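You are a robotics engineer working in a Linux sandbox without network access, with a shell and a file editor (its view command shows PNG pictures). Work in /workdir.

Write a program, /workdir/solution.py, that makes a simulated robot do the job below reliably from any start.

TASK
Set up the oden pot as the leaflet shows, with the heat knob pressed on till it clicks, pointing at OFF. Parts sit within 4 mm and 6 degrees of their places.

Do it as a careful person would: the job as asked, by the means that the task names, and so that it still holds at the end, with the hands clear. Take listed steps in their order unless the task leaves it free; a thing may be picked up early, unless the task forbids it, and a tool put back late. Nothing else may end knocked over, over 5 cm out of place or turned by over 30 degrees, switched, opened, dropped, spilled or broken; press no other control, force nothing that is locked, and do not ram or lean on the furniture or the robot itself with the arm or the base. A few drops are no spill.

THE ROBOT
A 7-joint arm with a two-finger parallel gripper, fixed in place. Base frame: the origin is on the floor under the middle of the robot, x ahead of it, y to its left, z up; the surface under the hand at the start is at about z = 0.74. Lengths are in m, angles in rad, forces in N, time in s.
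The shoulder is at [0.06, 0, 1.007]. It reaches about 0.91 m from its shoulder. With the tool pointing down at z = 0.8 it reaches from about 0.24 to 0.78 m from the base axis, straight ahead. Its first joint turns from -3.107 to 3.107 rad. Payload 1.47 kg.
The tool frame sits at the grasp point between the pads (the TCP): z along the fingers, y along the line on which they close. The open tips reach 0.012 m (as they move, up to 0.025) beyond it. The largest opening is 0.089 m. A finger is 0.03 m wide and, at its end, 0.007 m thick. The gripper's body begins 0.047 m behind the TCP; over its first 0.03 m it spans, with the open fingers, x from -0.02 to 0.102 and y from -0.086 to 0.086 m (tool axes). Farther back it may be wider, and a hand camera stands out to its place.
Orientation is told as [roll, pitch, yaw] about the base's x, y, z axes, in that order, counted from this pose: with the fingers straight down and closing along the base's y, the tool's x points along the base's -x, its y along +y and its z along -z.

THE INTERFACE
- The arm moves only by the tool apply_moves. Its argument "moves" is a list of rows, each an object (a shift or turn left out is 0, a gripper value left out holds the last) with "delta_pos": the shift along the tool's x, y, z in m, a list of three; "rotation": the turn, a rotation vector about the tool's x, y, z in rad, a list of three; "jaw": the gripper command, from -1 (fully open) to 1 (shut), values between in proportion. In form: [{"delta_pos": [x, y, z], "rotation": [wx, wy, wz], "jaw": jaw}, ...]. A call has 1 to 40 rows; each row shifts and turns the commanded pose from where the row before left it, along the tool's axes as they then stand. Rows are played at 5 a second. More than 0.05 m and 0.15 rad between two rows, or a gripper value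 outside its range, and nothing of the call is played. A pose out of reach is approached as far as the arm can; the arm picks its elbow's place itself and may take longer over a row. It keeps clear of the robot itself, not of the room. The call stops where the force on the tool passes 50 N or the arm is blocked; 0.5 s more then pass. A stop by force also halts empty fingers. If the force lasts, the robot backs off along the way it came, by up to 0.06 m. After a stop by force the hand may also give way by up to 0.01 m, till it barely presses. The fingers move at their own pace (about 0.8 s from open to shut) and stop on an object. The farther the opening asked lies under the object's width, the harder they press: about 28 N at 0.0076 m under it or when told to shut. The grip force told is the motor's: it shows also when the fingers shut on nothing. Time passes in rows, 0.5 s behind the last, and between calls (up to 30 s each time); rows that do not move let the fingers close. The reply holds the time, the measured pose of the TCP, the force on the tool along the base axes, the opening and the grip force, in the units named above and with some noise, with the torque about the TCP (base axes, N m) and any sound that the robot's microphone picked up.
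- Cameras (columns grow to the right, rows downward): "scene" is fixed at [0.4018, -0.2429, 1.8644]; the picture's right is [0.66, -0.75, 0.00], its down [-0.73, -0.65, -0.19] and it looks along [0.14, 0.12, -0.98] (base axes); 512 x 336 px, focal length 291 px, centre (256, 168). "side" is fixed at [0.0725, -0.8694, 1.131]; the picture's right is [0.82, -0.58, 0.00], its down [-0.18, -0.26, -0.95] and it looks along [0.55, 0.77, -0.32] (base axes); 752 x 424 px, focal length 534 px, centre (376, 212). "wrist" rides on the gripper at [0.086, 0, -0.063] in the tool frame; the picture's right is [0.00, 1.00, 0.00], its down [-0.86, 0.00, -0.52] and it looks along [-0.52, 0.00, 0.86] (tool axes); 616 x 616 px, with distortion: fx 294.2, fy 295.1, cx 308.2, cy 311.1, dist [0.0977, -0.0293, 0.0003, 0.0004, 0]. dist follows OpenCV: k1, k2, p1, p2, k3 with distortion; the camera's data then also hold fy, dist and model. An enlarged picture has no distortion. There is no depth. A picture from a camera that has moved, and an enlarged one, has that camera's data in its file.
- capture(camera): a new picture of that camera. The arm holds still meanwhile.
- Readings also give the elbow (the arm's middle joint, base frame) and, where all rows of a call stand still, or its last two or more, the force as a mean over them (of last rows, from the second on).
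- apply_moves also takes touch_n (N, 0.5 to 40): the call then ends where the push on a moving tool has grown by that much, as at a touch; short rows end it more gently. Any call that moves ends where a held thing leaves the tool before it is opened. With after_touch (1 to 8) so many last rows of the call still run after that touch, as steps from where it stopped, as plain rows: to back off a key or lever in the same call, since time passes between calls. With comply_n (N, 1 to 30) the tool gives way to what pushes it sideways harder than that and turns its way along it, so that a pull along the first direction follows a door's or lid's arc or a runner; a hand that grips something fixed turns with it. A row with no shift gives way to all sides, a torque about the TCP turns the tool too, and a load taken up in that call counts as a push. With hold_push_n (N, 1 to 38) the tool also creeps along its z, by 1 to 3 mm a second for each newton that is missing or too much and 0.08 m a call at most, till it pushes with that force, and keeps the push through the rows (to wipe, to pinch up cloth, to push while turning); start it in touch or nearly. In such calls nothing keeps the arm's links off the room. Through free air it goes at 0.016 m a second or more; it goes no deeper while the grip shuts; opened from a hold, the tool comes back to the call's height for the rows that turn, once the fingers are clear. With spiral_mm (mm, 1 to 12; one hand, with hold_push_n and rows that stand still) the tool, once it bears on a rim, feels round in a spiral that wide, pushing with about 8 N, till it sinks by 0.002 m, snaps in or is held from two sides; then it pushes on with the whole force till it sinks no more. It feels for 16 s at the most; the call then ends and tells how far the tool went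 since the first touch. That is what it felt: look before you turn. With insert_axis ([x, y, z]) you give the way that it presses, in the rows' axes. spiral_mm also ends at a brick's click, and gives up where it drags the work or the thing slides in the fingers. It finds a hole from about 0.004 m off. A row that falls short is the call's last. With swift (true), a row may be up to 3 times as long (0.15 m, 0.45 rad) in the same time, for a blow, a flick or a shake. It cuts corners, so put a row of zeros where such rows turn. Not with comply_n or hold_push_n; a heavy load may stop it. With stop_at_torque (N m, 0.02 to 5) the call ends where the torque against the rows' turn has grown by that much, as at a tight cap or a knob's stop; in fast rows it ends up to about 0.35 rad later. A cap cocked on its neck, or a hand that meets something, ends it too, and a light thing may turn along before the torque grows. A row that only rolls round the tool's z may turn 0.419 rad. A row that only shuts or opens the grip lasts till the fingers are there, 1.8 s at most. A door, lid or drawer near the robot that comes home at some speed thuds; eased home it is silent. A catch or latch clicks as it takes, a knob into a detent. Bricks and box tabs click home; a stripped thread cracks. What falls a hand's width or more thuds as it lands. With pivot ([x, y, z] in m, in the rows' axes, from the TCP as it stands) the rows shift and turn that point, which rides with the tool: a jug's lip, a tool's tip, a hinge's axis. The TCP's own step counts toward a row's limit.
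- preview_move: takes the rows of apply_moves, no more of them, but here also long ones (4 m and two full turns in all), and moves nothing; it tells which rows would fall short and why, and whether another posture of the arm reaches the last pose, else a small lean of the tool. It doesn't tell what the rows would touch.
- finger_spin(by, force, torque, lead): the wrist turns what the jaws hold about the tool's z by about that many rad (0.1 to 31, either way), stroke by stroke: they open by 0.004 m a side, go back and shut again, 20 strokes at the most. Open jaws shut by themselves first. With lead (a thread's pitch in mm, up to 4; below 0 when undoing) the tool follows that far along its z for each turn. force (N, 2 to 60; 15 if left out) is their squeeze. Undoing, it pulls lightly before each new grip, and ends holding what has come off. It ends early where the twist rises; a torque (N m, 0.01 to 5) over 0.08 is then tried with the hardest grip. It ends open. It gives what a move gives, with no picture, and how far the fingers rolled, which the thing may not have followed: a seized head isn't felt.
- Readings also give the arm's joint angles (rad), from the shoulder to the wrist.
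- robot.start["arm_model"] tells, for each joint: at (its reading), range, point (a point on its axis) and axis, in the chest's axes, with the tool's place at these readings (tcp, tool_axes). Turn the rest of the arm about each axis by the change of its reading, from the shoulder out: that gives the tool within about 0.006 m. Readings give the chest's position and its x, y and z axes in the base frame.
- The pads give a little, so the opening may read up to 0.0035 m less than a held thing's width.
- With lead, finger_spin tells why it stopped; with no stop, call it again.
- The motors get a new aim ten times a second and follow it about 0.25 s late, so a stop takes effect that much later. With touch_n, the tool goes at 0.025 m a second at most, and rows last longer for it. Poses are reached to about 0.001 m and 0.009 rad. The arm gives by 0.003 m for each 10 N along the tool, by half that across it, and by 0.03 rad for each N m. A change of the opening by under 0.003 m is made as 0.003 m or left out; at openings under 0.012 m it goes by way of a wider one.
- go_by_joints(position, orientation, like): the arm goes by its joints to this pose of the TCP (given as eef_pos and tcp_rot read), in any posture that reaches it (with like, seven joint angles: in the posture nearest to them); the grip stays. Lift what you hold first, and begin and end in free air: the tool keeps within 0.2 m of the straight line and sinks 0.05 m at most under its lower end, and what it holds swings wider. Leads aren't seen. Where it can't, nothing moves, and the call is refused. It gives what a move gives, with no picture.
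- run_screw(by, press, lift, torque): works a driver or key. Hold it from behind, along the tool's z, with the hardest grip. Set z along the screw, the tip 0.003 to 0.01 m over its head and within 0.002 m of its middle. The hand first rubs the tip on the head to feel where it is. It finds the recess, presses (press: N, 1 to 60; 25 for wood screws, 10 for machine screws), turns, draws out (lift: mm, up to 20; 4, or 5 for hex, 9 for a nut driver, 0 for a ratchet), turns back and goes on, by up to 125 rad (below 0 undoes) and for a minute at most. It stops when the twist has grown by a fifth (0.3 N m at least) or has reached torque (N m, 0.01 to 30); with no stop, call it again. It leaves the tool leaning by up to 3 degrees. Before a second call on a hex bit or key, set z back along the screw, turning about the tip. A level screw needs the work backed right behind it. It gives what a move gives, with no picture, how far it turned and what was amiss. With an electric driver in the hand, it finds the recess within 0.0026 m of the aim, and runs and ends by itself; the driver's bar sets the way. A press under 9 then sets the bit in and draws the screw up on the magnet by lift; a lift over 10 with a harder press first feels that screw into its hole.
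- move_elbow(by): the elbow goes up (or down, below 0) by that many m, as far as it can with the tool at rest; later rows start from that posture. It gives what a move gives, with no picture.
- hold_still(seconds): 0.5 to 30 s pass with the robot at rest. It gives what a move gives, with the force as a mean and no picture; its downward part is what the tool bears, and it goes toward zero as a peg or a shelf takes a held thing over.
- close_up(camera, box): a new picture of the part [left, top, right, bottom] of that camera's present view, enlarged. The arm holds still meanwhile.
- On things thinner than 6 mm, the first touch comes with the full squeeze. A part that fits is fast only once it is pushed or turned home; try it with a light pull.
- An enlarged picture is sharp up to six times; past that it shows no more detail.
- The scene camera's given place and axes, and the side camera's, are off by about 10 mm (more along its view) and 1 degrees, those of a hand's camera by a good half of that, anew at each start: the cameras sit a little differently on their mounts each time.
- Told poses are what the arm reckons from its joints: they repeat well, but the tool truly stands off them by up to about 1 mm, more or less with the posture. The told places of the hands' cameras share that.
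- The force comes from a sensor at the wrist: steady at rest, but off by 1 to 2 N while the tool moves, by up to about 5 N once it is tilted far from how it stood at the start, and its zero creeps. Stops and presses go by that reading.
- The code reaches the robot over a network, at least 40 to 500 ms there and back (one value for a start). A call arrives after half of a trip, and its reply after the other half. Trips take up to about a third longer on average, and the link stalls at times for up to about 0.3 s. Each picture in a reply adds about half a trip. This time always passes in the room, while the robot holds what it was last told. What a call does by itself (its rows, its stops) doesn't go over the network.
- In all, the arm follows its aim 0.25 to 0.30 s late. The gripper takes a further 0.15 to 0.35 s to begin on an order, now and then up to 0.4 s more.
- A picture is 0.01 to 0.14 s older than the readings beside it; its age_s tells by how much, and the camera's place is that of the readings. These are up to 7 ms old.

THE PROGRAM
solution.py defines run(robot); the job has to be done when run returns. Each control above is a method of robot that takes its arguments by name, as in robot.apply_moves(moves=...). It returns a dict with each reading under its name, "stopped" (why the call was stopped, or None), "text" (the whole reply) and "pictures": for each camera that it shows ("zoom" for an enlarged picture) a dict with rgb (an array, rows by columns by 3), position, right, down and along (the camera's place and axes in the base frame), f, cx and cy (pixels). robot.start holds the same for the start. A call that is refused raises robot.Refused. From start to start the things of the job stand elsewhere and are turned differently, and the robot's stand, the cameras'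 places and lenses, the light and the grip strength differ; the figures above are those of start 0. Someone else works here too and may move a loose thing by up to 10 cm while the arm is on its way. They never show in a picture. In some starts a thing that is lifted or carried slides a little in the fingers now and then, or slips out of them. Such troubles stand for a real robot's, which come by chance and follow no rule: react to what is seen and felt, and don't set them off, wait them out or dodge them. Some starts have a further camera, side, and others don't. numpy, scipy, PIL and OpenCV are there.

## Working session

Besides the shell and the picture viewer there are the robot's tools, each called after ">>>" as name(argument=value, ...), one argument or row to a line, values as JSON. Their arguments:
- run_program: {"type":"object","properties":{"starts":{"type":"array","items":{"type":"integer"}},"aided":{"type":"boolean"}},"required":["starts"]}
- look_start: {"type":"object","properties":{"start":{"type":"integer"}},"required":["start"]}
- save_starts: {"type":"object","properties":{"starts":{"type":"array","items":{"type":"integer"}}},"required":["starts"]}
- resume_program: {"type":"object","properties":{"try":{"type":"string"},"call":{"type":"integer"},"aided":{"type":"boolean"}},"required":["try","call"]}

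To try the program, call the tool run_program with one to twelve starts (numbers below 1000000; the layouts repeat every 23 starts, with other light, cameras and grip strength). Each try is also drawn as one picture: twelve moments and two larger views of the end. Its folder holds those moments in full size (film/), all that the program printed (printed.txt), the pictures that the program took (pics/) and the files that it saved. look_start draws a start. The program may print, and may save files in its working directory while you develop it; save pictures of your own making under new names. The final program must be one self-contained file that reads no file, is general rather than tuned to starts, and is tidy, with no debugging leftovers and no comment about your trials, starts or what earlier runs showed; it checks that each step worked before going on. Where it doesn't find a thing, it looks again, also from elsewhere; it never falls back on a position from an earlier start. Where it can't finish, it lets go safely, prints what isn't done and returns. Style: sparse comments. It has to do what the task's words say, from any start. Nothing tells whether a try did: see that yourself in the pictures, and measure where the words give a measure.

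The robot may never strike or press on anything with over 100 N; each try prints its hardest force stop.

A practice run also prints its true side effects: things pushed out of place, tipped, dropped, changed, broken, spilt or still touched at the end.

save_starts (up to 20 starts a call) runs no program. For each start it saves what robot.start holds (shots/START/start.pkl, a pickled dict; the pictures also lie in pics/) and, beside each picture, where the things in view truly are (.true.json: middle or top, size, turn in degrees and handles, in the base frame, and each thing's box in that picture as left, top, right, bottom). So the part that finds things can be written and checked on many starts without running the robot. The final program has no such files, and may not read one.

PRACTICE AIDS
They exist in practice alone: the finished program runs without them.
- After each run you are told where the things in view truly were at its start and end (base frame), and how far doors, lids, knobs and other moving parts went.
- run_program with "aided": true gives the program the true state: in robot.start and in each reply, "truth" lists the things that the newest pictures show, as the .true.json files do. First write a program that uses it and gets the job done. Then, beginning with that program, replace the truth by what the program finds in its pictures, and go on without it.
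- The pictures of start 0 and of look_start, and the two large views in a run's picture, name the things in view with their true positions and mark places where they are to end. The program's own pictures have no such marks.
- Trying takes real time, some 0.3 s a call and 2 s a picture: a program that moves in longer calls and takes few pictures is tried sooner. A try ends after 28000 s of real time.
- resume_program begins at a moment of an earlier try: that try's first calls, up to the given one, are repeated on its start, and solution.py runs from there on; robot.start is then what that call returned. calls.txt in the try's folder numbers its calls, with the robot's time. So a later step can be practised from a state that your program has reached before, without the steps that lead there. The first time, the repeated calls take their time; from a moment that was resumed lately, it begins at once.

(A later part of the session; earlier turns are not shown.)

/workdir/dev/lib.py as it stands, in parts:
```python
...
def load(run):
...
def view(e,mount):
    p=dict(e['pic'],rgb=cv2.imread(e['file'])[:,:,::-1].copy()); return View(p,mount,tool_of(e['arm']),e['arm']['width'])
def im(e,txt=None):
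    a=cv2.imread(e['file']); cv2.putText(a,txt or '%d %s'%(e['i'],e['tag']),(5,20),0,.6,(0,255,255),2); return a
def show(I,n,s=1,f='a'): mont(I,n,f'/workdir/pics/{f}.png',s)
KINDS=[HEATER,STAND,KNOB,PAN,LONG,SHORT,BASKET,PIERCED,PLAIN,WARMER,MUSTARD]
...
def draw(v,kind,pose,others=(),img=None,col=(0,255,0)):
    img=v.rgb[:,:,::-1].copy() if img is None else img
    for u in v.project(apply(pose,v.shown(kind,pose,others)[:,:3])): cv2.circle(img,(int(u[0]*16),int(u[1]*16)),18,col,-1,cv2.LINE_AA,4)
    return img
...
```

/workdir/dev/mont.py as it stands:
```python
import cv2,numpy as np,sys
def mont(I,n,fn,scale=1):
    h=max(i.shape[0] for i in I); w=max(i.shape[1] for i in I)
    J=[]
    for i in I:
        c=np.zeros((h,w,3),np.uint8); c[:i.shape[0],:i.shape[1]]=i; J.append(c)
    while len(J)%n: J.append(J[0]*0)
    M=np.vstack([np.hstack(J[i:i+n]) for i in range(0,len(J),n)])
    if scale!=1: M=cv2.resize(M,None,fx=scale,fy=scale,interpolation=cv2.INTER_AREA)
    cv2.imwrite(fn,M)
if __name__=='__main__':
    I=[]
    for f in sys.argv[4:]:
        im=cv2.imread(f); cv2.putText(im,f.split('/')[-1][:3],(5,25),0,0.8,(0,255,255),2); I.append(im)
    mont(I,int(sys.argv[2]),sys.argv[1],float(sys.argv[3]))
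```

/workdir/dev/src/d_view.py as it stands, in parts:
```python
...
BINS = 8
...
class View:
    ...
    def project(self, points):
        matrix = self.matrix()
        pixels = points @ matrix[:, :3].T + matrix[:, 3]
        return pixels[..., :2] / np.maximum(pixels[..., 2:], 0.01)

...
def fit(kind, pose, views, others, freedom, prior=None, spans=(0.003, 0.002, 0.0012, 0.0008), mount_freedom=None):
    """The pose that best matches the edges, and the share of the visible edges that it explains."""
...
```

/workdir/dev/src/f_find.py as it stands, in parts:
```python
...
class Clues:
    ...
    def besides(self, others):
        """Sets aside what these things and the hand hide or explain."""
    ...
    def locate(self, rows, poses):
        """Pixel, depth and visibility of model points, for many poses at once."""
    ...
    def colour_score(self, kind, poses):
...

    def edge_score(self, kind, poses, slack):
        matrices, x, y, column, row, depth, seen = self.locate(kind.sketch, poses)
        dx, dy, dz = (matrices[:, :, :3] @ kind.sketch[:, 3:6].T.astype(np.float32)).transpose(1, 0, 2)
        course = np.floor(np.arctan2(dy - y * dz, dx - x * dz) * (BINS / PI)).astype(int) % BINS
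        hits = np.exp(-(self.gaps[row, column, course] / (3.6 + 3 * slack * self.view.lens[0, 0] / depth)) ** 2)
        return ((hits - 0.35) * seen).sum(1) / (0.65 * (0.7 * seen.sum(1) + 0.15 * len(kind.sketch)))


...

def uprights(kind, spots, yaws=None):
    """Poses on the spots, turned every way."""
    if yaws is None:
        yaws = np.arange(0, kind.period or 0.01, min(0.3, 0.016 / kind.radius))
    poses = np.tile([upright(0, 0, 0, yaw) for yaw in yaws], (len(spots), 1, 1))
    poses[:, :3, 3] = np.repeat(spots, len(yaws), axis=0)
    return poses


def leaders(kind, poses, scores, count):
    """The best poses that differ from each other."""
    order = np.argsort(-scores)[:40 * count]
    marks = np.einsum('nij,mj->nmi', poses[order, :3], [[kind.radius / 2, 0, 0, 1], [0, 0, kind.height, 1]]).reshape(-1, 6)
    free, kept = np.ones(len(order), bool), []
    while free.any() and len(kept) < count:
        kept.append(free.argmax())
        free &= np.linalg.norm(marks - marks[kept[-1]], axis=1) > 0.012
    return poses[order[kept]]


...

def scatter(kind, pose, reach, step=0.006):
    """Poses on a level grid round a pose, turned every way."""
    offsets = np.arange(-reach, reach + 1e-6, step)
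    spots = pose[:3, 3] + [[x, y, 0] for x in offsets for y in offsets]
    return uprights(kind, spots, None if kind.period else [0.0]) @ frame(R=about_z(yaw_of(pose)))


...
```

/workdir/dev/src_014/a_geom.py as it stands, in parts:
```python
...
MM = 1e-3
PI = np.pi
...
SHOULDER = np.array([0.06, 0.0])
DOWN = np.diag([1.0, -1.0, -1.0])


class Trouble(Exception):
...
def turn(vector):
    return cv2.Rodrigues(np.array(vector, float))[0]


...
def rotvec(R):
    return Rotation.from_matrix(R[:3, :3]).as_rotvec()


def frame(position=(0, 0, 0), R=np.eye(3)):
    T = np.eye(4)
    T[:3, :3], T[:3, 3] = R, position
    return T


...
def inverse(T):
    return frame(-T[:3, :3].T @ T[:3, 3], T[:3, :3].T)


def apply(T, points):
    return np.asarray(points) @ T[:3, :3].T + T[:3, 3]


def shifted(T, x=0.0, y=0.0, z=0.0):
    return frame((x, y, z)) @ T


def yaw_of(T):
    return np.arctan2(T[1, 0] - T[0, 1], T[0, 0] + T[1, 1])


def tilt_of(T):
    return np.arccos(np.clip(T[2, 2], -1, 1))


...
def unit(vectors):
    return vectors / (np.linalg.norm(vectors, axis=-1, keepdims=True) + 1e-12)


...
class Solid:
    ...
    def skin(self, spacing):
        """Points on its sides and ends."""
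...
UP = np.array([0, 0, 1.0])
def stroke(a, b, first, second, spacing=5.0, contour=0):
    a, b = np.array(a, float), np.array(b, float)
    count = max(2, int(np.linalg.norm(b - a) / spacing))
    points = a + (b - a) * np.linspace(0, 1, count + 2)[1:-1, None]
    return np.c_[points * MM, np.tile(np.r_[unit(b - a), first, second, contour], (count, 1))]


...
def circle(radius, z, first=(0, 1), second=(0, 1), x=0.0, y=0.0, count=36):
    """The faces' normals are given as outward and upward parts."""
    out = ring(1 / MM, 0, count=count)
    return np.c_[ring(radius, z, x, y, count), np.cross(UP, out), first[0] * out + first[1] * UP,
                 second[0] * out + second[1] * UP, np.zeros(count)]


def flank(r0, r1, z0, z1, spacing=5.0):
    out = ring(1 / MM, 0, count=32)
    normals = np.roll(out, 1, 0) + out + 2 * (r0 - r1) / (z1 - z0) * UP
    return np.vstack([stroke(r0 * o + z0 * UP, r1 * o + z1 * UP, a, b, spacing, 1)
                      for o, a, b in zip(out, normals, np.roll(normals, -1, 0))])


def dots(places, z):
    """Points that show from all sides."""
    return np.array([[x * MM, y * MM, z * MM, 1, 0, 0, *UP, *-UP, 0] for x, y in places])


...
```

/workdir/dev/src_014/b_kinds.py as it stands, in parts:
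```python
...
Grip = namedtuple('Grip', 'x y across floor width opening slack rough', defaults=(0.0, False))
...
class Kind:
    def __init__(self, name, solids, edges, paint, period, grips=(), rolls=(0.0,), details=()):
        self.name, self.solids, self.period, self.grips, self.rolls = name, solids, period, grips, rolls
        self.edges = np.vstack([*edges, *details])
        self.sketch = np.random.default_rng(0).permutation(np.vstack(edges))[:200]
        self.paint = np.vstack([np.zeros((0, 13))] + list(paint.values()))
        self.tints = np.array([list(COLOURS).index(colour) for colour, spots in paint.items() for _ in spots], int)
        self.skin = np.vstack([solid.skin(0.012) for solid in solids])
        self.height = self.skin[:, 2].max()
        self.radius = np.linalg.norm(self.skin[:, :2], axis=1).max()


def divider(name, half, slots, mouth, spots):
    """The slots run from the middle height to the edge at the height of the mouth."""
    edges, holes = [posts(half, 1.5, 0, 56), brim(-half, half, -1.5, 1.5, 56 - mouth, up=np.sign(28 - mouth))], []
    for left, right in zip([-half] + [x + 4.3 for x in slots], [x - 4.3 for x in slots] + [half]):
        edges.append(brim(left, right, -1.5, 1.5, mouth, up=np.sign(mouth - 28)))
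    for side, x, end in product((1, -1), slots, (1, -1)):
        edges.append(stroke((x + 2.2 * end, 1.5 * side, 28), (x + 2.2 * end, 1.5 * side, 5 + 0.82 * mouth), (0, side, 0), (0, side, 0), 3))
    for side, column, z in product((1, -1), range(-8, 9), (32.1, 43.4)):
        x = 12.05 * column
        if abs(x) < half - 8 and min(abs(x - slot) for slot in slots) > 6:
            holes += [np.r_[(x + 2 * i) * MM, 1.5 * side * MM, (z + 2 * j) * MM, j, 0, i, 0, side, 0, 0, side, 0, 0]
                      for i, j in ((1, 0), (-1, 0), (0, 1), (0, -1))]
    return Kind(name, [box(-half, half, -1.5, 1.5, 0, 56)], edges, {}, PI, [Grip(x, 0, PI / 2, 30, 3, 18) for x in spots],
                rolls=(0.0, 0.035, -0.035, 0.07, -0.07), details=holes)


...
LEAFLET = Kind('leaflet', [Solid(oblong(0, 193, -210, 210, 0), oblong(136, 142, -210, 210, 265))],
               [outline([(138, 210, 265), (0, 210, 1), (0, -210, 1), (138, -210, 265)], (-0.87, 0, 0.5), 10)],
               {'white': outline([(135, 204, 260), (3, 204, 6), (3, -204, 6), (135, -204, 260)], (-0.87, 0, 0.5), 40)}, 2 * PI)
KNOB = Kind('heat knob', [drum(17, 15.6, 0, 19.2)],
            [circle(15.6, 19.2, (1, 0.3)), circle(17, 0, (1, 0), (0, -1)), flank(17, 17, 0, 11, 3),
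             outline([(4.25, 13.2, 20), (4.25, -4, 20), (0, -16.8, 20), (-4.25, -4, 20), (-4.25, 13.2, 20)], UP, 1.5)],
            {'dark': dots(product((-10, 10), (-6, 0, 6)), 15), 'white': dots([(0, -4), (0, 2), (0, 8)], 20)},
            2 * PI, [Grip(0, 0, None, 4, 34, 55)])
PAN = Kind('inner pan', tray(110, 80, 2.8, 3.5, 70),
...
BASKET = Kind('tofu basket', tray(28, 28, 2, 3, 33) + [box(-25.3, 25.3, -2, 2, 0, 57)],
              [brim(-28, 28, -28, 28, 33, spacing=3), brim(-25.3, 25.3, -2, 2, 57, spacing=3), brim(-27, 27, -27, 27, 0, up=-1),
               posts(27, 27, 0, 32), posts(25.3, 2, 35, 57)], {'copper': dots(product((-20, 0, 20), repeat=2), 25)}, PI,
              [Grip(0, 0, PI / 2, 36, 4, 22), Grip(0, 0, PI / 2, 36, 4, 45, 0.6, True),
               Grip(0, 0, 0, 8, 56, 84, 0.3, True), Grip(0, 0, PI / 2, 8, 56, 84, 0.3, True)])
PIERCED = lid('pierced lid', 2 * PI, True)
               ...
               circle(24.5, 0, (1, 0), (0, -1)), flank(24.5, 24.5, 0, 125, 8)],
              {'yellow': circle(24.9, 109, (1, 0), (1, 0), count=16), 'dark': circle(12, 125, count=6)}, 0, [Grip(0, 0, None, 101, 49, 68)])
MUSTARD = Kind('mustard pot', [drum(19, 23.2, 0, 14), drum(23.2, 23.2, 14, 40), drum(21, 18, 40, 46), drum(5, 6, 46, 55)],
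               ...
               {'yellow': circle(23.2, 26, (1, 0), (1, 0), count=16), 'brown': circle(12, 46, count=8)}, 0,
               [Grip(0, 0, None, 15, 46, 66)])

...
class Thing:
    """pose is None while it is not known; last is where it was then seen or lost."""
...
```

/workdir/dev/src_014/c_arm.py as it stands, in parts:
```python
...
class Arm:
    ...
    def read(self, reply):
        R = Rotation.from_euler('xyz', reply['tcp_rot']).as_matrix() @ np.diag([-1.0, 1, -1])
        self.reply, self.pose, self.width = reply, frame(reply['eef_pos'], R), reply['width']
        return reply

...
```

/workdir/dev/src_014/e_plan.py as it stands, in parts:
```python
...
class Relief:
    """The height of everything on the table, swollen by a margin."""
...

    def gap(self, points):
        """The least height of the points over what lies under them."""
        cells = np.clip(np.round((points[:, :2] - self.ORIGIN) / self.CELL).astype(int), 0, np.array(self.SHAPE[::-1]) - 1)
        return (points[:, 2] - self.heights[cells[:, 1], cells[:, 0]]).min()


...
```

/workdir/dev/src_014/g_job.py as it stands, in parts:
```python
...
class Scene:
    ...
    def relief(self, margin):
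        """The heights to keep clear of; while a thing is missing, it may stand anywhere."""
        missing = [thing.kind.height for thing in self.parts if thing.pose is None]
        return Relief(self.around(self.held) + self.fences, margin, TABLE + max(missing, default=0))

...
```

>>> run_program(
  starts=[2,3,5,8,9,10],
  aided=true,
)

```text
start 2: the program ran to its end; ended at 288 s after 157 calls; force stops 0; side effects: none; picture: runs/016_start2/film.png
truly, at the start (base frame, m): oden heater middle [0.376, -0.037, 0.781], turned 61.0 degrees; inner pan middle [0.422, 0.324, 0.775], turned 99.0 degrees; long divider middle [0.662, 0.095, 0.778], turned -71.0 degrees; short divider middle [0.594, 0.072, 0.778], turned -71.0 degrees; short divider middle [0.628, 0.083, 0.778], turned -71.0 degrees; tofu basket middle [0.528, -0.424, 0.768], turned -92.0 degrees; pierced lid middle [0.366, -0.348, 0.758], turned 123.0 degrees; plain lid middle [0.695, -0.354, 0.758], turned 155.0 degrees; sake warmer middle [0.602, -0.102, 0.802], turned 159.0 degrees; mustard pot middle [0.673, -0.193, 0.767], turned -170.0 degrees; heat knob middle [0.483, -0.516, 0.75], turned 48.0 degrees; divider stand middle [0.626, 0.083, 0.752], turned -71.0 degrees
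truly, at the end (base frame, m): oden heater middle [0.376, -0.037, 0.781], turned 61.0 degrees; inner pan middle [0.422, 0.324, 0.775], turned 99.0 degrees; long divider middle [0.356, 0.509, 0.741], turned -13.0 degrees; short divider middle [0.593, 0.074, 0.778], turned -71.0 degrees; short divider middle [0.628, 0.083, 0.778], turned -71.0 degrees; tofu basket middle [0.623, -0.471, 0.768], turned 123.0 degrees; pierced lid middle [0.366, -0.348, 0.758], turned 123.0 degrees; plain lid middle [0.696, -0.354, 0.758], turned 155.0 degrees; sake warmer middle [0.575, -0.099, 0.765], turned 81.0 degrees; mustard pot middle [0.663, -0.188, 0.767], turned 164.0 degrees; heat knob middle [0.483, -0.516, 0.75], turned 48.0 degrees; leaflet middle [0.921, -0.057, 0.873], turned -91.0 degrees; divider stand middle [0.626, 0.083, 0.752], turned -71.0 degrees
real 250 cpu 25 calls 157 MB 386; CRASH Traceback (most recent call last):

start 3: the program ran to its end; ended at 256 s after 141 calls; force stops 0; side effects: none; picture: runs/016_start3/film.png
truly, at the start (base frame, m): oden heater middle [0.483, 0.099, 0.781], turned -86.0 degrees; inner pan middle [0.434, 0.428, 0.775], turned 44.0 degrees; long divider middle [0.72, 0.26, 0.778], turned -63.0 degrees; short divider middle [0.656, 0.227, 0.778], turned -63.0 degrees; short divider middle [0.688, 0.243, 0.778], turned -63.0 degrees; tofu basket middle [0.74, -0.257, 0.768], turned 66.0 degrees; pierced lid middle [0.347, -0.185, 0.758], turned 177.0 degrees; plain lid middle [0.615, -0.183, 0.758], turned 170.0 degrees; sake warmer middle [0.701, -0.038, 0.802], turned 48.0 degrees; mustard pot middle [0.575, -0.425, 0.767], turned 108.0 degrees; heat knob middle [0.636, -0.329, 0.75], turned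 22.0 degrees
truly, at the end (base frame, m): oden heater middle [0.483, 0.099, 0.781], turned -86.0 degrees; inner pan middle [0.434, 0.428, 0.775], turned 44.0 degrees; long divider middle [0.375, 0.409, 0.79], turned -24.0 degrees; short divider middle [0.652, 0.224, 0.778], turned -62.0 degrees; short divider middle [0.688, 0.24, 0.778], turned -62.0 degrees; tofu basket middle [0.74, -0.257, 0.768], turned 66.0 degrees; pierced lid middle [0.347, -0.185, 0.758], turned 177.0 degrees; plain lid middle [0.615, -0.183, 0.758], turned 170.0 degrees; sake warmer middle [0.655, 0.05, 0.765], turned -92.0 degrees; mustard pot middle [0.575, -0.425, 0.767], turned 108.0 degrees; heat knob middle [0.637, -0.326, 0.75], turned 21.0 degrees
real 231 cpu 26 calls 141 MB 383; CRASH Traceback (most recent call last):

start 5: the program ran to its end; ended at 241 s after 157 calls; force stops 0; side effects: none; picture: runs/016_start5/film.png
truly, at the start (base frame, m): oden heater middle [0.545, -0.113, 0.781], turned -89.0 degrees; inner pan middle [0.398, 0.189, 0.775], turned -23.0 degrees; long divider middle [0.723, 0.219, 0.778], turned -60.0 degrees; short divider middle [0.661, 0.183, 0.778], turned -60.0 degrees; short divider middle [0.692, 0.201, 0.778], turned -60.0 degrees; tofu basket middle [0.652, -0.635, 0.768], turned 69.0 degrees; pierced lid middle [0.557, -0.378, 0.758], turned 11.0 degrees; plain lid middle [0.731, -0.297, 0.758], turned 1.0 degrees; sake warmer middle [0.723, -0.162, 0.802], turned 11.0 degrees; mustard pot middle [0.673, -0.528, 0.767], turned 118.0 degrees; heat knob middle [0.567, -0.509, 0.75], turned 17.0 degrees
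truly, at the end (base frame, m): oden heater middle [0.545, -0.113, 0.781], turned -89.0 degrees; inner pan middle [0.398, 0.189, 0.775], turned -23.0 degrees; long divider middle [0.35, 0.421, 0.768], turned -21.0 degrees; short divider middle [0.656, 0.18, 0.778], turned -60.0 degrees; short divider middle [0.658, 0.189, 0.79], turned -60.0 degrees; tofu basket middle [0.652, -0.635, 0.768], turned 69.0 degrees; pierced lid middle [0.557, -0.378, 0.758], turned 11.0 degrees; plain lid middle [0.731, -0.297, 0.758], turned 1.0 degrees; sake warmer middle [0.794, -0.047, 0.764], turned 13.0 degrees; mustard pot middle [0.67, -0.531, 0.767], turned 116.0 degrees; heat knob middle [0.567, -0.509, 0.75], turned 17.0 degrees
real 218 cpu 28 calls 157 MB 344; CRASH Traceback (most recent call last):

start 8: the program ran to its end; ended at 132 s after 74 calls; force stops 0; side effects: none; picture: runs/016_start8/film.png
truly, at the start (base frame, m): oden heater middle [0.531, -0.038, 0.781], turned -160.0 degrees; inner pan middle [0.455, 0.245, 0.775], turned 8.0 degrees; long divider middle [0.737, 0.215, 0.778], turned -90.0 degrees; short divider middle [0.665, 0.214, 0.778], turned -90.0 degrees; short divider middle [0.701, 0.214, 0.778], turned -90.0 degrees; tofu basket middle [0.591, -0.468, 0.768], turned -145.0 degrees; pierced lid middle [0.534, -0.33, 0.758], turned 112.0 degrees; plain lid middle [0.808, -0.394, 0.758], turned 100.0 degrees; sake warmer middle [0.696, -0.228, 0.802], turned 6.0 degrees; mustard pot middle [0.699, -0.531, 0.767], turned -82.0 degrees; heat knob middle [0.349, -0.397, 0.75], turned 73.0 degrees
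truly, at the end (base frame, m): oden heater middle [0.531, -0.038, 0.781], turned -160.0 degrees; inner pan middle [0.455, 0.245, 0.775], turned 8.0 degrees; long divider middle [0.734, 0.216, 0.778], turned -90.0 degrees; short divider middle [0.66, 0.214, 0.778], turned -90.0 degrees; short divider middle [0.696, 0.214, 0.778], turned -90.0 degrees; tofu basket middle [0.594, -0.465, 0.768], turned -145.0 degrees; pierced lid middle [0.534, -0.33, 0.758], turned 112.0 degrees; plain lid middle [0.808, -0.394, 0.758], turned 100.0 degrees; sake warmer middle [0.696, -0.228, 0.802], turned 6.0 degrees; mustard pot middle [0.699, -0.531, 0.767], turned -82.0 degrees; heat knob middle [0.349, -0.397, 0.75], turned 73.0 degrees
real 130 cpu 22 calls 74 MB 381; CRASH Traceback (most recent call last):

start 9: the program ran to its end; ended at 202 s after 105 calls; force stops 0; side effects: none; picture: runs/016_start9/film.png
truly, at the start (base frame, m): oden heater middle [0.428, 0.055, 0.781], turned 172.0 degrees; inner pan middle [0.397, 0.31, 0.775], turned 168.0 degrees; long divider middle [0.715, 0.244, 0.778], turned -81.0 degrees; short divider middle [0.644, 0.233, 0.778], turned -81.0 degrees; short divider middle [0.679, 0.238, 0.778], turned -81.0 degrees; tofu basket middle [0.789, -0.384, 0.768], turned -58.0 degrees; pierced lid middle [0.435, -0.229, 0.758], turned -174.0 degrees; plain lid middle [0.664, -0.174, 0.758], turned -167.0 degrees; sake warmer middle [0.675, 0.015, 0.802], turned 104.0 degrees; mustard pot middle [0.669, -0.528, 0.767], turned -157.0 degrees; heat knob middle [0.436, -0.423, 0.75], turned -141.0 degrees
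truly, at the end (base frame, m): oden heater middle [0.428, 0.055, 0.781], turned 172.0 degrees; inner pan middle [0.397, 0.31, 0.775], turned 168.0 degrees; long divider middle [0.707, 0.243, 0.792], turned -81.0 degrees; short divider middle [0.643, 0.232, 0.778], turned -81.0 degrees; short divider middle [0.679, 0.238, 0.778], turned -81.0 degrees; tofu basket middle [0.789, -0.384, 0.768], turned -58.0 degrees; pierced lid middle [0.435, -0.229, 0.758], turned -174.0 degrees; plain lid middle [0.664, -0.175, 0.758], turned -167.0 degrees; sake warmer middle [0.643, -0.056, 0.764], turned -94.0 degrees; mustard pot middle [0.67, -0.525, 0.767], turned -158.0 degrees; heat knob middle [0.436, -0.423, 0.75], turned -141.0 degrees
real 185 cpu 25 calls 105 MB 385; CRASH Traceback (most recent call last):

start 10: the program ran to its end; ended at 263 s after 158 calls; force stops 0; side effects: none; picture: runs/016_start10/film.png
truly, at the start (base frame, m): oden heater middle [0.507, -0.098, 0.781], turned -87.0 degrees; inner pan middle [0.492, 0.233, 0.775], turned -143.0 degrees; long divider middle [0.751, 0.211, 0.778], turned -76.0 degrees; short divider middle [0.681, 0.194, 0.778], turned -76.0 degrees; short divider middle [0.716, 0.202, 0.778], turned -76.0 degrees; tofu basket middle [0.368, -0.536, 0.768], turned 144.0 degrees; pierced lid middle [0.392, -0.354, 0.758], turned -109.0 degrees; plain lid middle [0.717, -0.382, 0.758], turned -84.0 degrees; sake warmer middle [0.747, 0.023, 0.802], turned 86.0 degrees; mustard pot middle [0.559, -0.472, 0.767], turned -23.0 degrees; heat knob middle [0.494, -0.558, 0.75], turned 171.0 degrees
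truly, at the end (base frame, m): oden heater middle [0.507, -0.098, 0.781], turned -87.0 degrees; inner pan middle [0.523, 0.326, 0.775], turned -144.0 degrees; long divider middle [0.358, 0.449, 0.741], turned -36.0 degrees; short divider middle [0.681, 0.193, 0.778], turned -76.0 degrees; short divider middle [0.717, 0.198, 0.778], turned -76.0 degrees; tofu basket middle [0.346, -0.624, 0.768], turned 154.0 degrees; pierced lid middle [0.392, -0.354, 0.758], turned -109.0 degrees; plain lid middle [0.717, -0.382, 0.758], turned -84.0 degrees; sake warmer middle [0.646, 0.012, 0.798], turned 85.0 degrees; mustard pot middle [0.563, -0.469, 0.767], turned -21.0 degrees; heat knob middle [0.494, -0.558, 0.75], turned 171.0 degrees
real 241 cpu 26 calls 158 MB 384; CRASH Traceback (most recent call last):
```

```bash
cd /workdir/dev; for s in 2 8; do tail -12 ../runs/016_start$s/dev.txt | cut -c1-170; done; cat > tt.py <<'E'
from lib import *
I=[]
for s in (2,3,5,8,9,10):
    P=load('016_start%d'%s)
    D=[e for e in P if 'drop' in e]
    for k in range(0,len(D)-2,3):
        e=D[k+1]; name=e['world'][3+e['drop']][0]
        t=[t for d in D[k:k+3] for t in d['truth'] if t['name']==name]
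        t=max(t,key=lambda t:t['tilt']) if t else None
        print(s,name,t and (t['centre'],t['yaw'],t['tilt']),'last',e['last'][:3,3].round(3),'first',e['first'][:3,3].round(3))
        if 'divider' in name: I.append(im(e,'%d %s'%(s,name)))
show(I,4,.6)
E
rm -f ../pics/a.png; python tt.py
```

```text
147/40 mustard pot: measure s1.32 q0.91 moved [-0.8  1.   0. ] err [-0.1  0.4  0.5] y-0.0 t0/0
151/41 mustard pot: confirm s0.00 q0.85 moved [-0.7  0.1 -0.1] err [-0.8  0.6  0.4] y-0.0 t0/0
156/41 mustard pot: a pose is out of reach
CRASH Traceback (most recent call last):
  File "solution.py", line 1454, in run
    try: _run(Spy(robot))
         ~~~~^^^^^^^^^^^^
  File "solution.py", line 1439, in _run
    point = np.r_[thing.last[:2, 3], TABLE + 0.04]
                  ~~~~~~~~~~^^^^^^^
TypeError: 'NoneType' object is not subscriptable

68/23 tofu basket: confirm s0.00 q0.64 moved [-1.7 -0.7 -0.1] err [-1.8 -0.2  0.4] y-1.0 t0/0
68/23 tofu basket: rival s0.91 q0.62 moved [-1.2 -1.5 -0. ] err [-1.3 -1.   0.5] y-0.2 t0/0
73/23 tofu basket: a pose is out of reach
CRASH Traceback (most recent call last):
  File "solution.py", line 1454, in run
    try: _run(Spy(robot))
         ~~~~^^^^^^^^^^^^
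  File "solution.py", line 1439, in _run
    point = np.r_[thing.last[:2, 3], TABLE + 0.04]
                  ~~~~~~~~~~^^^^^^^
TypeError: 'NoneType' object is not subscriptable

2 long divider ([0.356, 0.509, 0.741], -13.0, 90) last [0.39 0.42 0.84] first [0.66 0.1  0.75]
2 short divider ([0.628, 0.083, 0.778], -71.0, 4) last [0.59 0.07 0.82] first [0.59 0.07 0.75]
2 tofu basket ([0.623, -0.471, 0.768], 123.0, 90) last [ 0.54 -0.43  0.88] first [ 0.53 -0.42  0.74]
2 sake warmer ([0.575, -0.099, 0.765], 81.0, 90) last [ 0.7  -0.12  0.9 ] first [ 0.6  -0.1   0.74]
3 long divider ([0.375, 0.409, 0.79], -24.0, 98) last [0.39 0.42 0.84] first [0.72 0.26 0.75]
3 short divider ([0.688, 0.24, 0.778], -62.0, 8) last [0.67 0.24 0.83] first [0.69 0.24 0.75]
3 sake warmer ([0.655, 0.05, 0.765], -92.0, 90) last [ 0.76 -0.04  0.9 ] first [ 0.7  -0.04  0.74]
5 long divider ([0.35, 0.421, 0.768], -21.0, 0) last [0.39 0.42 0.84] first [0.72 0.22 0.75]
5 short divider ([0.658, 0.189, 0.79], -60.0, 24) last [0.66 0.19 0.83] first [0.69 0.2  0.75]
5 sake warmer ([0.794, -0.047, 0.764], 13.0, 90) last [ 0.74 -0.17  0.9 ] first [ 0.72 -0.16  0.74]
8 long divider ([0.734, 0.216, 0.778], -90.0, 0) last [0.72 0.21 0.83] first [0.73 0.21 0.75]
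9 long divider ([0.707, 0.243, 0.792], -81.0, 0) last [0.67 0.23 0.83] first [0.71 0.24 0.75]
9 sake warmer ([0.643, -0.056, 0.764], -94.0, 90) last [0.76 0.02 0.9 ] first [0.67 0.01 0.74]
10 long divider ([0.358, 0.449, 0.741], -36.0, 90) last [0.39 0.42 0.85] first [0.75 0.21 0.75]
10 short divider ([0.681, 0.193, 0.778], -76.0, 0) last [0.72 0.2  0.82] first [0.72 0.2  0.75]
10 tofu basket ([0.346, -0.624, 0.768], 154.0, 0) last [ 0.38 -0.56  0.88] first [ 0.37 -0.54  0.74]
10 sake warmer ([0.646, 0.012, 0.798], 85.0, 48) last [0.76 0.02 0.9 ] first [0.75 0.02 0.74]
```

View /workdir/pics/a.png

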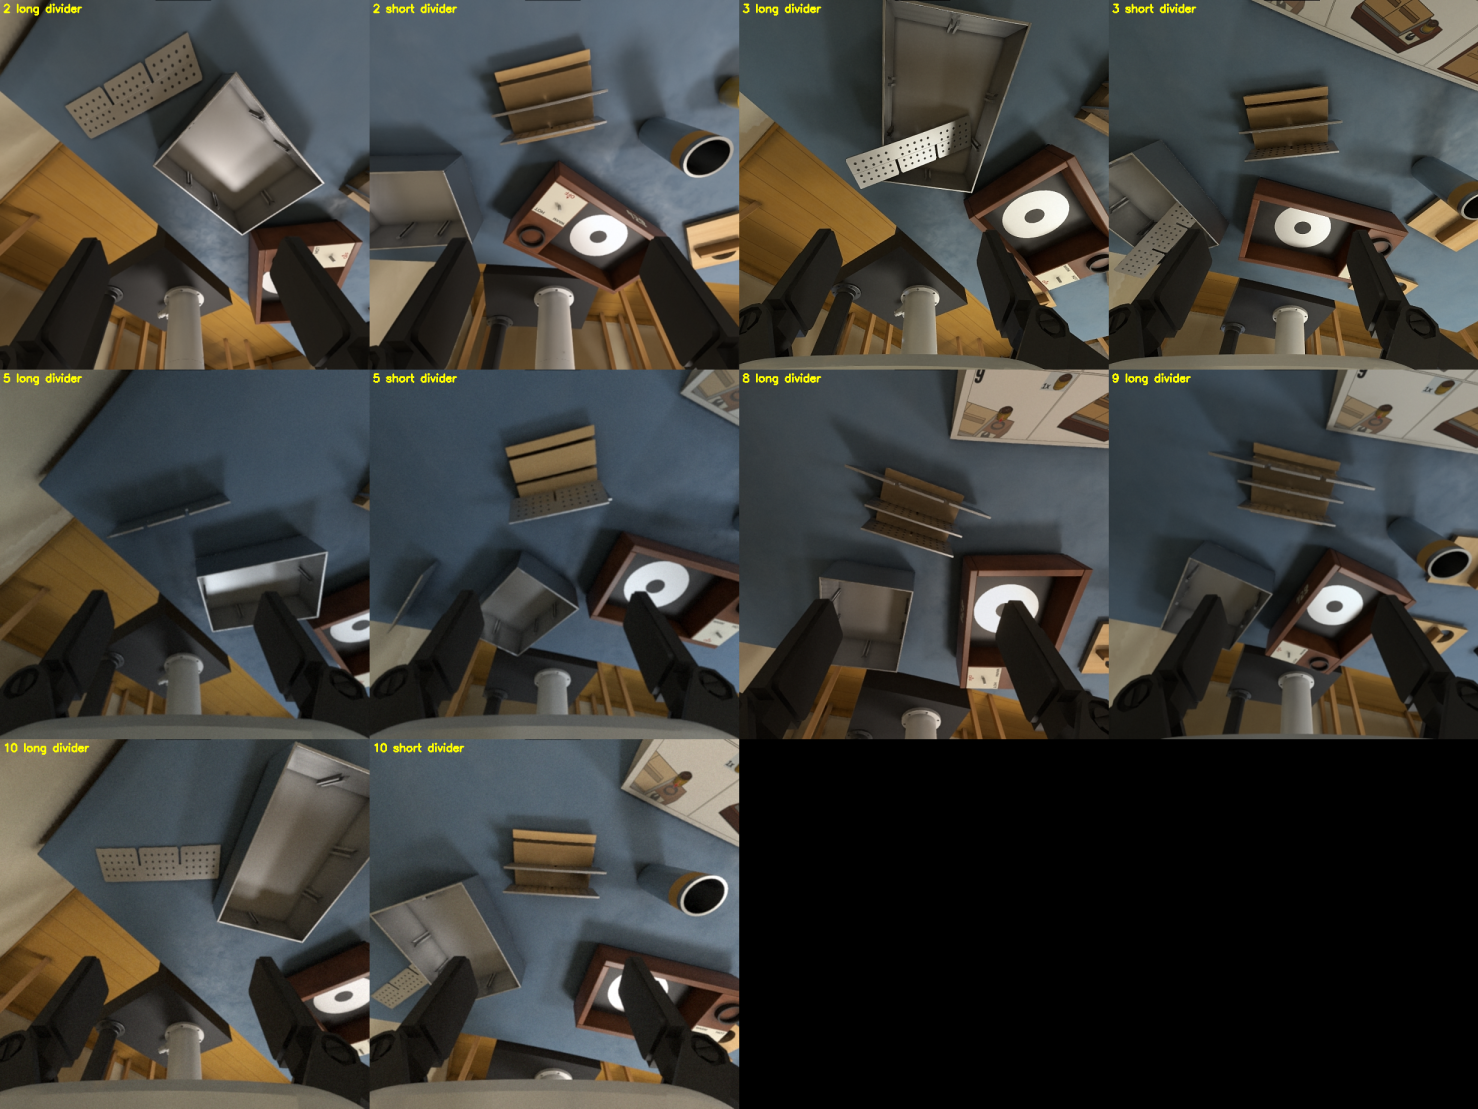

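```bash
cd /workdir/dev; python - <<'E'
def sub(f,a,b,n=1):
    s=open(f).read(); assert a in s,(f,a); open(f,'w').write(s.replace(a,b) if n==0 else s.replace(a,b,n))
K='src/b_kinds.py'
sub(K,"""    def __init__(self, name, solids, edges, paint, period, grips=(), rolls=(0.0,), details=()):
        self.name, self.solids, self.period, self.grips, self.rolls = name, solids, period, grips, rolls
""","""    \"\"\"period: the turn after which it looks the same; sides: the quarter turns by which it can topple.\"\"\"

    def __init__(self, name, solids, edges, paint, period, grips=(), rolls=(0.0,), details=(), sides=0):
        self.name, self.solids, self.period, self.grips, self.rolls, self.sides = name, solids, period, grips, rolls, sides
        self.round = any(grip.across is None for grip in grips)
""")
sub(K,"""        self.radius = np.linalg.norm(self.skin[:, :2], axis=1).max()
""","""        self.radius = np.linalg.norm(self.skin[:, :2], axis=1).max()
        self.middle = frame((0, 0, self.height / 2))

    def rolled(self, angle):
        \"\"\"A turn about the line through its middle along x.\"\"\"
        return self.middle @ frame(R=turn([angle, 0, 0])) @ inverse(self.middle)
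""")
sub(K,"details=holes)","details=holes, sides=2)")
sub(K,"""[circle(15.6, 19.2, (1, 0.3)), circle(17, 0, (1, 0), (0, -1)), flank(17, 17, 0, 11, 3),""",
"""[circle(15.6, 19.2, (1, 0.3)), circle(17, 0, (1, 0), (0, -1)), flank(17, 17, 0, 11, 3), circle(4, 0, (0, -1), (0, -1), count=16),""")
sub(K,"""'white': dots([(0, -4), (0, 2), (0, 8)], 20)},
            2 * PI, [Grip(0, 0, None, 4, 34, 55)])""","""'white': stroke((0, -10, 20), (0, 14, 20), UP, UP, 7)},
            2 * PI, [Grip(0, 0, None, 4, 34, 55)], sides=2)""")
sub(K,"Grip(0, 0, PI / 2, 8, 56, 84, 0.3, True)])","Grip(0, 0, PI / 2, 8, 56, 84, 0.3, True)], sides=1)")
sub(K,"[Grip(0, 0, None, 101, 49, 68)])","[Grip(0, 0, None, 101, 49, 68)], sides=1)")
sub(K,"[Grip(0, 0, None, 15, 46, 66)])","[Grip(0, 0, None, 15, 46, 66)], sides=1)")
P='src/e_plan.py'
sub(P,'''    def gap(self, points):
        """The least height of the points over what lies under them."""
        cells = np.clip(np.round((points[:, :2] - self.ORIGIN) / self.CELL).astype(int), 0, np.array(self.SHAPE[::-1]) - 1)
        return (points[:, 2] - self.heights[cells[:, 1], cells[:, 0]]).min()
''','''    def under(self, points):
        cells = np.clip(np.round((points[..., :2] - self.ORIGIN) / self.CELL).astype(int), 0, np.array(self.SHAPE[::-1]) - 1)
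        return self.heights[cells[..., 1], cells[..., 0]]

    def gap(self, points):
        """The least height of the points over what lies under them."""
        return (points[..., 2] - self.under(points)).min(-1)
''')
F='src/f_find.py'
s=open(F).read()
a=s.index("    def edge_score"); b=s.index("def uprights")
s=s[:a]+'''    def edge_score(self, kind, poses, slack, count):
        sketch = kind.sketch[:count]
        matrices, x, y, column, row, depth, seen = self.locate(sketch, poses)
        dx, dy, dz = (matrices[:, :, :3] @ sketch[:, 3:6].T.astype(np.float32)).transpose(1, 0, 2)
        course = np.floor(np.arctan2(dy - y * dz, dx - x * dz) * (BINS / PI)).astype(int) % BINS
        hits = np.exp(-(self.gaps[row, column, course] / (3.6 + 3 * slack * self.view.lens[0, 0] / depth)) ** 2)
        return ((hits - 0.35) * seen).sum(1) / (0.65 * (0.7 * seen.sum(1) + 0.15 * len(sketch)))


def score(kind, poses, clues, slack, count=200):
    """How well poses agree with the pictures, by colour and by so many edge points."""
    return np.concatenate([sum(0.5 * clue.colour_score(kind, part) + clue.edge_score(kind, part, slack, count) for clue in clues)
                           for part in np.array_split(poses, len(poses) * count // 200000 + 1)])


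'''+s[b:]
a=s.index("def leaders"); b=s.index("def scatter")
s=s[:a]+'''def tumbled(kind, spots, yaw, relief):
    """Poses in which a thing may have come to rest over the spots."""
    def sometimes(share, spread):
        return RANDOM.normal(0, spread, count) * (RANDOM.random(count) < share)

    count, poses = len(spots), np.tile(np.eye(4, dtype=np.float32), (len(spots), 1, 1))
    roll = RANDOM.integers(0, kind.sides + 1, count) * PI / 2 + sometimes(0.5, 0.5 if kind.sides else 0.25)
    yaws = yaw + RANDOM.integers(0, 2, count) * PI + sometimes(0.8, 0.1) + sometimes(0.6, PI)
    spin = RANDOM.uniform(0, 2 * PI, count) if kind.round else RANDOM.integers(0, 1 + (kind is BASKET), count) * PI / 2
    turns = Rotation.from_euler('xyz', np.c_[roll, sometimes(0.3, 0.25), yaws]) * Rotation.from_rotvec(np.outer(spin, UP))
    poses[:, :3, :3] = turns.as_matrix()
    poses[:, :2, 3] = spots - poses[:, :2, 2] * kind.height / 2
    feelers = np.c_[kind.skin, np.ones(len(kind.skin))][RANDOM.permutation(len(kind.skin))[:100]].astype(np.float32)
    for part in np.array_split(poses, count // 3000 + 1):
        part[:, 2, 3] = -relief.gap(feelers @ part[:, :3].transpose(0, 2, 1))
    return poses


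def leaders(kind, poses, scores, count):
    """The best poses that differ from each other."""
    order = np.argsort(-scores)[:40 * count]
    marks = np.einsum('nij,mj->nmi', poses[order, :3], [[kind.radius / 2, 0, 0, 1], [0, 0, kind.height, 1]]).reshape(-1, 6)
    free, kept = np.ones(len(order), bool), []
    while free.any() and len(kept) < count:
        kept.append(free.argmax())
        free &= np.linalg.norm(marks - marks[kept[-1]], axis=1) > 0.012
    return poses[order[kept]]


def search(kind, poses, clues, pivot, loose, step, count):
    """Sifts rough poses and shakes the best ones into place. loose marks how they may move about the pivot."""
    if len(poses) > 20000:
        poses = poses[np.argsort(-score(kind, poses, clues, 1.5 * step, 40))[:20000]]
    poses = leaders(kind, poses, score(kind, poses, clues, step), count)
    sizes = np.abs(apply(inverse(pivot), kind.skin)).max(0)
    sway = loose * np.r_[1, 1, 1, 1 / np.maximum(sizes[[[1, 2], [0, 2], [0, 1]]].max(1), 0.025)]
    for slack in np.geomspace(step, 0.001, 8 if loose.sum() < 6 else 16):
        shakes = RANDOM.normal(size=(len(poses), 60, 6)) * RANDOM.uniform(0.2, 1, (len(poses), 60, 1)) * slack * sway
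        shakes[:, 0] = 0
        tries = (poses @ pivot)[:, None] @ nudges(shakes) @ inverse(pivot)
        scores = score(kind, tries.reshape(-1, 4, 4), clues, slack).reshape(-1, 60)
        poses = tries[np.arange(len(poses)), scores.argmax(1)]
    return [frame(pose[:3, 3], turn(rotvec(pose))) for pose in leaders(kind, poses, scores.max(1), 4)]


def nudges(steps):
    moves = np.tile(np.eye(4), steps.shape[:-1] + (1, 1))
    moves[..., :3, :3] = Rotation.from_rotvec(steps[..., 3:].reshape(-1, 3)).as_matrix().reshape(moves[..., :3, :3].shape)
    moves[..., :3, 3] = steps[..., :3]
    return moves


def rested(kind, pose, relief):
    """The pose laid level on what is under it; None if it leans, or if nothing is known to bear it."""
    up = pose[2, :3]
    ways = np.array([UP, -UP, unit(up * [1, 1, 0])] if kind.round else [*np.eye(3), *-np.eye(3)])
    way = ways[np.argmax(ways @ up)]
    if way @ up < np.cos(0.13):
        return None
    twist = unit(np.cross(way, up)) * np.arccos(min(way @ up, 1))
    pose = pose @ kind.middle @ frame(R=turn(twist)) @ inverse(kind.middle)
    points = apply(pose, np.vstack([solid.skin(0.004) for solid in kind.solids]))
    foot = points[:, 2].min()
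    heights = relief.under(points[points[:, 2] < foot + 0.001])
    heights = heights[abs(heights - foot) < 0.006]
    return shifted(pose, z=float(heights.max()) - foot) if len(heights) else None


class Match(namedtuple('Match', 'score quality pose')):
    """score sums up the views' colours and edges; quality is the share of the edges that fit exactly."""

    def merit(self):
        return min(self.score, 4 * self.quality) + 2 * self.quality


NOTHING = Match(0, 0, None)
LEVEL = np.array([0.02, 0.02, 1e-5, 1e-5, 1e-5, 0.3])
SLOTTED = np.array([0.02, 0.004, 0.0005, 0.07, 0.002, 0.02])
FREE = np.array([0.02, 0.02, 0.02, 0.3, 0.3, 0.3])


def match(kind, poses, views, others, table, spreads=LEVEL, step=0.008, count=24):
    """The best pose for a thing in the views, beginning from rough ones."""
    def fitted(pose, axes=None, freedom=spreads):
        pose, quality = fit(kind, pose, views, others, (pose @ pivot if axes is None else axes, freedom))
        return Match(score(kind, pose[None], clues, 0.0007)[0], quality, pose)

    clues, loose = [view.clues(table).besides(others) for view in views], spreads > np.repeat([0.001, 0.015], 3)
    pivot = kind.middle if loose.all() else np.eye(4)
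    best = max(map(fitted, search(kind, poses, clues, pivot, loose, step, count)), key=Match.merit)
    if best.quality < 0.8:
        near = [best.pose @ frame(sign * 0.003 * way) for way in np.eye(3)[loose[:3]] for sign in (1, -1)]
        best = max([best, *map(fitted, near)], key=Match.merit)
    if loose.all():
        if kind.sides == 2:
            best = max(best, fitted(best.pose @ kind.rolled(PI)), key=Match.merit)
        level = rested(kind, best.pose, Relief(others, 0))
        if level is not None:
            level = fitted(level, frame((level @ pivot)[:3, 3]), LEVEL)
            best = level if level.quality > best.quality - 0.06 else best
    return best


'''+s[b:]
open(F,'w').write(s)
sub('src/a_geom.py',"DOWN = np.diag([1.0, -1.0, -1.0])\n","DOWN = np.diag([1.0, -1.0, -1.0])\nRANDOM = np.random.default_rng(0)\n")
E
cat > t10.py <<'E'
from lib import *
half=int(sys.argv[2]); cases=[]
KN={k.name:k for k in KINDS+[LEAFLET]}
for r in sorted(glob.glob('/workdir/runs/01[6]_*')):
    P=load(os.path.basename(r)); D=[e for e in P if 'drop' in e]
    for k in range(0,len(D)-2,3): cases.append((os.path.basename(r),D[k:k+3],3+D[k]['drop'],D[k]['last']))
P=load('015_start6'); cases.append(('015_6',P[18:21],3,frame(P[18]['arm']['eef_pos'])))
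I=[]
for r,D,idx,last in cases[half::2]:
    e=D[0]; kind=KN[e['world'][idx][0]]
    if sys.argv[1]!='all' and sys.argv[1] not in kind.name: continue
    others=[Thing(KN[n],p) for i,(n,p) in enumerate(e['world']) if p is not None and i!=idx]
    V=[view(d,e['mount']) for d in D]; t0=time.time()
    n=200000; c=(last@kind.middle)[:2,3]
    spots=c+RANDOM.normal(size=(n,2))*RANDOM.choice([.03,.07,.14],(n,1))
    poses=tumbled(kind,spots,yaw_of(last),Relief(others,0.002)); t1=time.time()
    m=match(kind,poses,V,others,e['shade'],FREE,count=60)
    mid=(m.pose@kind.middle)[:3,3]
    T=[t for d in D for t in d['truth'] if t['name']==kind.name]; t=min(T,key=lambda t:np.linalg.norm(mid-t['centre']))
    print(r,kind.name,'s%.2f q%.2f'%m[:2],'err',((mid-t['centre'])/MM).round(1),'tilt %.0f/%d'%(np.degrees(tilt_of(m.pose)),t['tilt']),'t %.0f %.0f'%(t1-t0,time.time()-t1),flush=True)
    a=draw(V[1],kind,m.pose,others); u=V[1].project(np.array(t['centre'])).astype(int).clip(130,486); I.append(a[u[1]-130:u[1]+130,u[0]-130:u[0]+130])
pickle.dump(I,open('i%d.pkl'%half,'wb'))
E
sh par.sh t10.py all; python - <<'E'
from lib import *
show(pickle.load(open('i0.pkl','rb'))+pickle.load(open('i1.pkl','rb')),6,1)
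E
```

```text
016_start10 long divider s2.83 q0.84 err [ 0.9 -0.6  0.5] tilt 90/90 t 1 5
016_start10 tofu basket s3.38 q0.82 err [0.5 0.  0.5] tilt 0/0 t 1 5
016_start2 long divider s2.85 q0.79 err [0.3 0.4 0.5] tilt 90/90 t 1 6
016_start2 tofu basket s2.66 q0.69 err [-11.2  19.6  -1.9] tilt 92/90 t 1 5
016_start3 long divider s2.17 q0.67 err [ 0.3 -0.4 -0.3] tilt 98/98 t 1 5
016_start3 sake warmer s1.28 q0.65 err [ 0.2  0.3 -0.4] tilt 89/90 t 1 6
016_start5 short divider s2.73 q0.91 err [-16.5  -3.3  10.3] tilt 18/8 t 1 5
016_start8 long divider s2.41 q0.83 err [-0.9  0.8 -0.2] tilt 1/0 t 1 5
016_start9 sake warmer s1.06 q0.71 err [ 0.1 -0.1  0.7] tilt 90/90 t 1 6
016_start10 short divider s2.32 q0.86 err [-0.1  0.9  4. ] tilt 5/0 t 1 4
016_start10 sake warmer s2.10 q0.74 err [1.4 0.  0.3] tilt 48/48 t 1 6
016_start2 short divider s2.13 q0.83 err [-0.2  0.3  0.7] tilt 3/3 t 1 4
016_start2 sake warmer s1.45 q0.66 err [1.4 0.8 0.3] tilt 89/90 t 1 6
016_start3 short divider s2.29 q0.79 err [ 0.3 -0.3  0.9] tilt 8/8 t 1 5
016_start5 long divider s1.55 q0.60 err [-2.9 -7.2 -1.2] tilt 11/0 t 1 5
016_start5 sake warmer s0.85 q0.57 err [-1.  -1.8  0.5] tilt 90/90 t 1 6
016_start9 long divider s2.07 q0.76 err [-1.1 -0.4  0. ] tilt 0/0 t 1 5
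015_6 heat knob s2.17 q0.83 err [-0.2 -0.1 -0.4] tilt 180/180 t 1 5
```

View /workdir/pics/a.png

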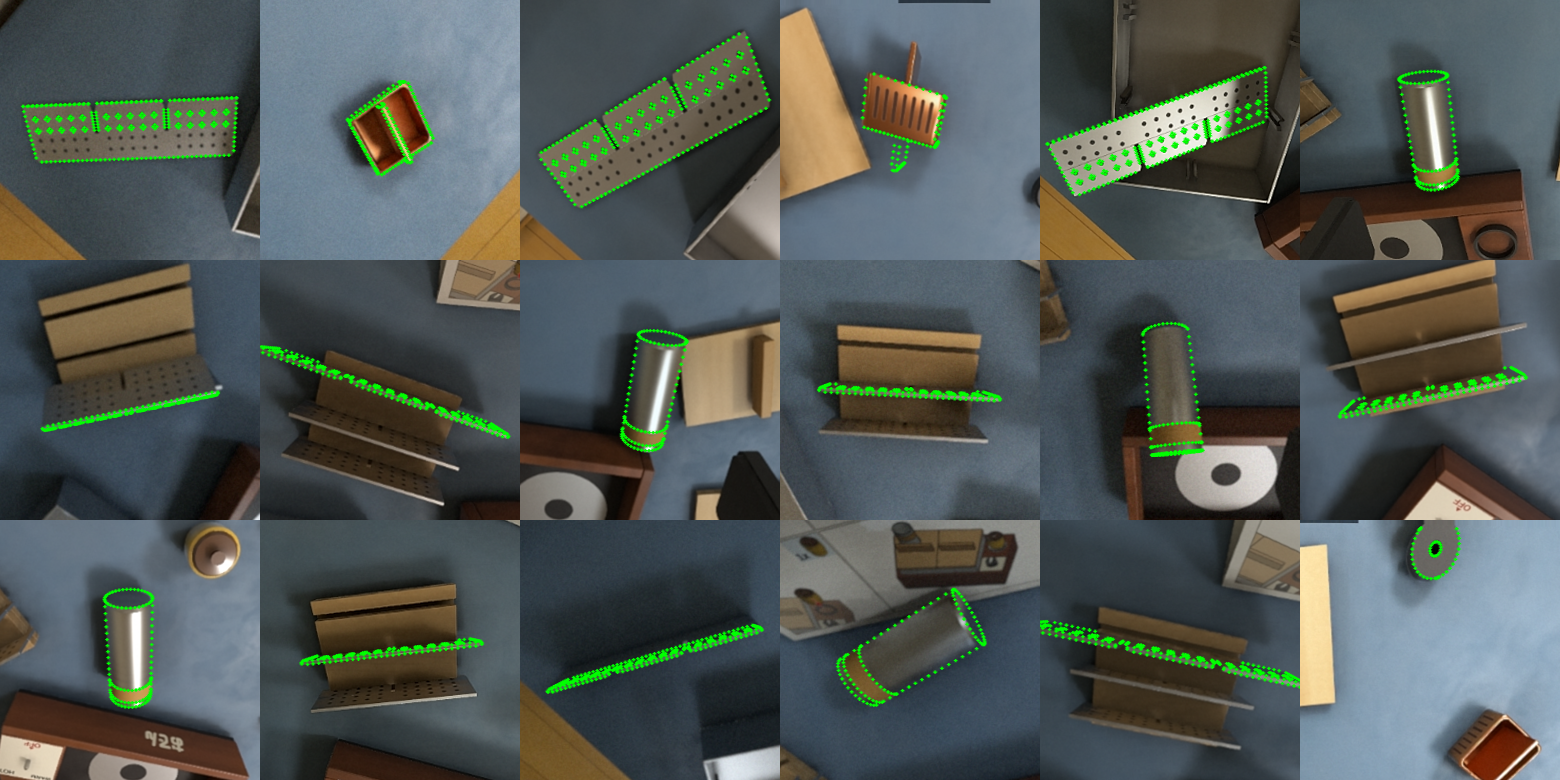

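```bash
cd /workdir/dev; cat > tt.py <<'E'
from lib import *
I=[]
for r,k in (('016_start5',1),('016_start2',2),('016_start5',0)):
    P=load(r); D=[e for e in P if 'drop' in e][3*k:3*k+3]
    name=D[0]['world'][3+D[0]['drop']][0]
    for d in D:
        T=[t for t in d['truth'] if t['name']==name]; print([(t['centre'],t['yaw'],t['tilt']) for t in T])
        v=view(d,d['mount']); u=v.project(np.array(T[-1]['centre'])).astype(int).clip(100,516)
        I.append(cv2.resize(v.rgb[u[1]-100:u[1]+100,u[0]-100:u[0]+100,::-1],None,fx=2,fy=2,interpolation=cv2.INTER_CUBIC))
show(I,3,1,'b')
E
rm -f ../pics/b.png; python tt.py
```

```text
[([0.656, 0.18, 0.778], -60.0, 8), ([0.658, 0.189, 0.79], -60.0, 24)]
[([0.656, 0.18, 0.778], -60.0, 8), ([0.658, 0.189, 0.79], -60.0, 24)]
[([0.656, 0.18, 0.778], -60.0, 8), ([0.658, 0.189, 0.79], -60.0, 24)]
[([0.623, -0.471, 0.768], 123.0, 90)]
[([0.623, -0.471, 0.768], 123.0, 90)]
[([0.623, -0.471, 0.768], 123.0, 90)]
[([0.35, 0.421, 0.768], -21.0, 0)]
[([0.35, 0.421, 0.768], -21.0, 0)]
[([0.35, 0.421, 0.768], -21.0, 0)]
```

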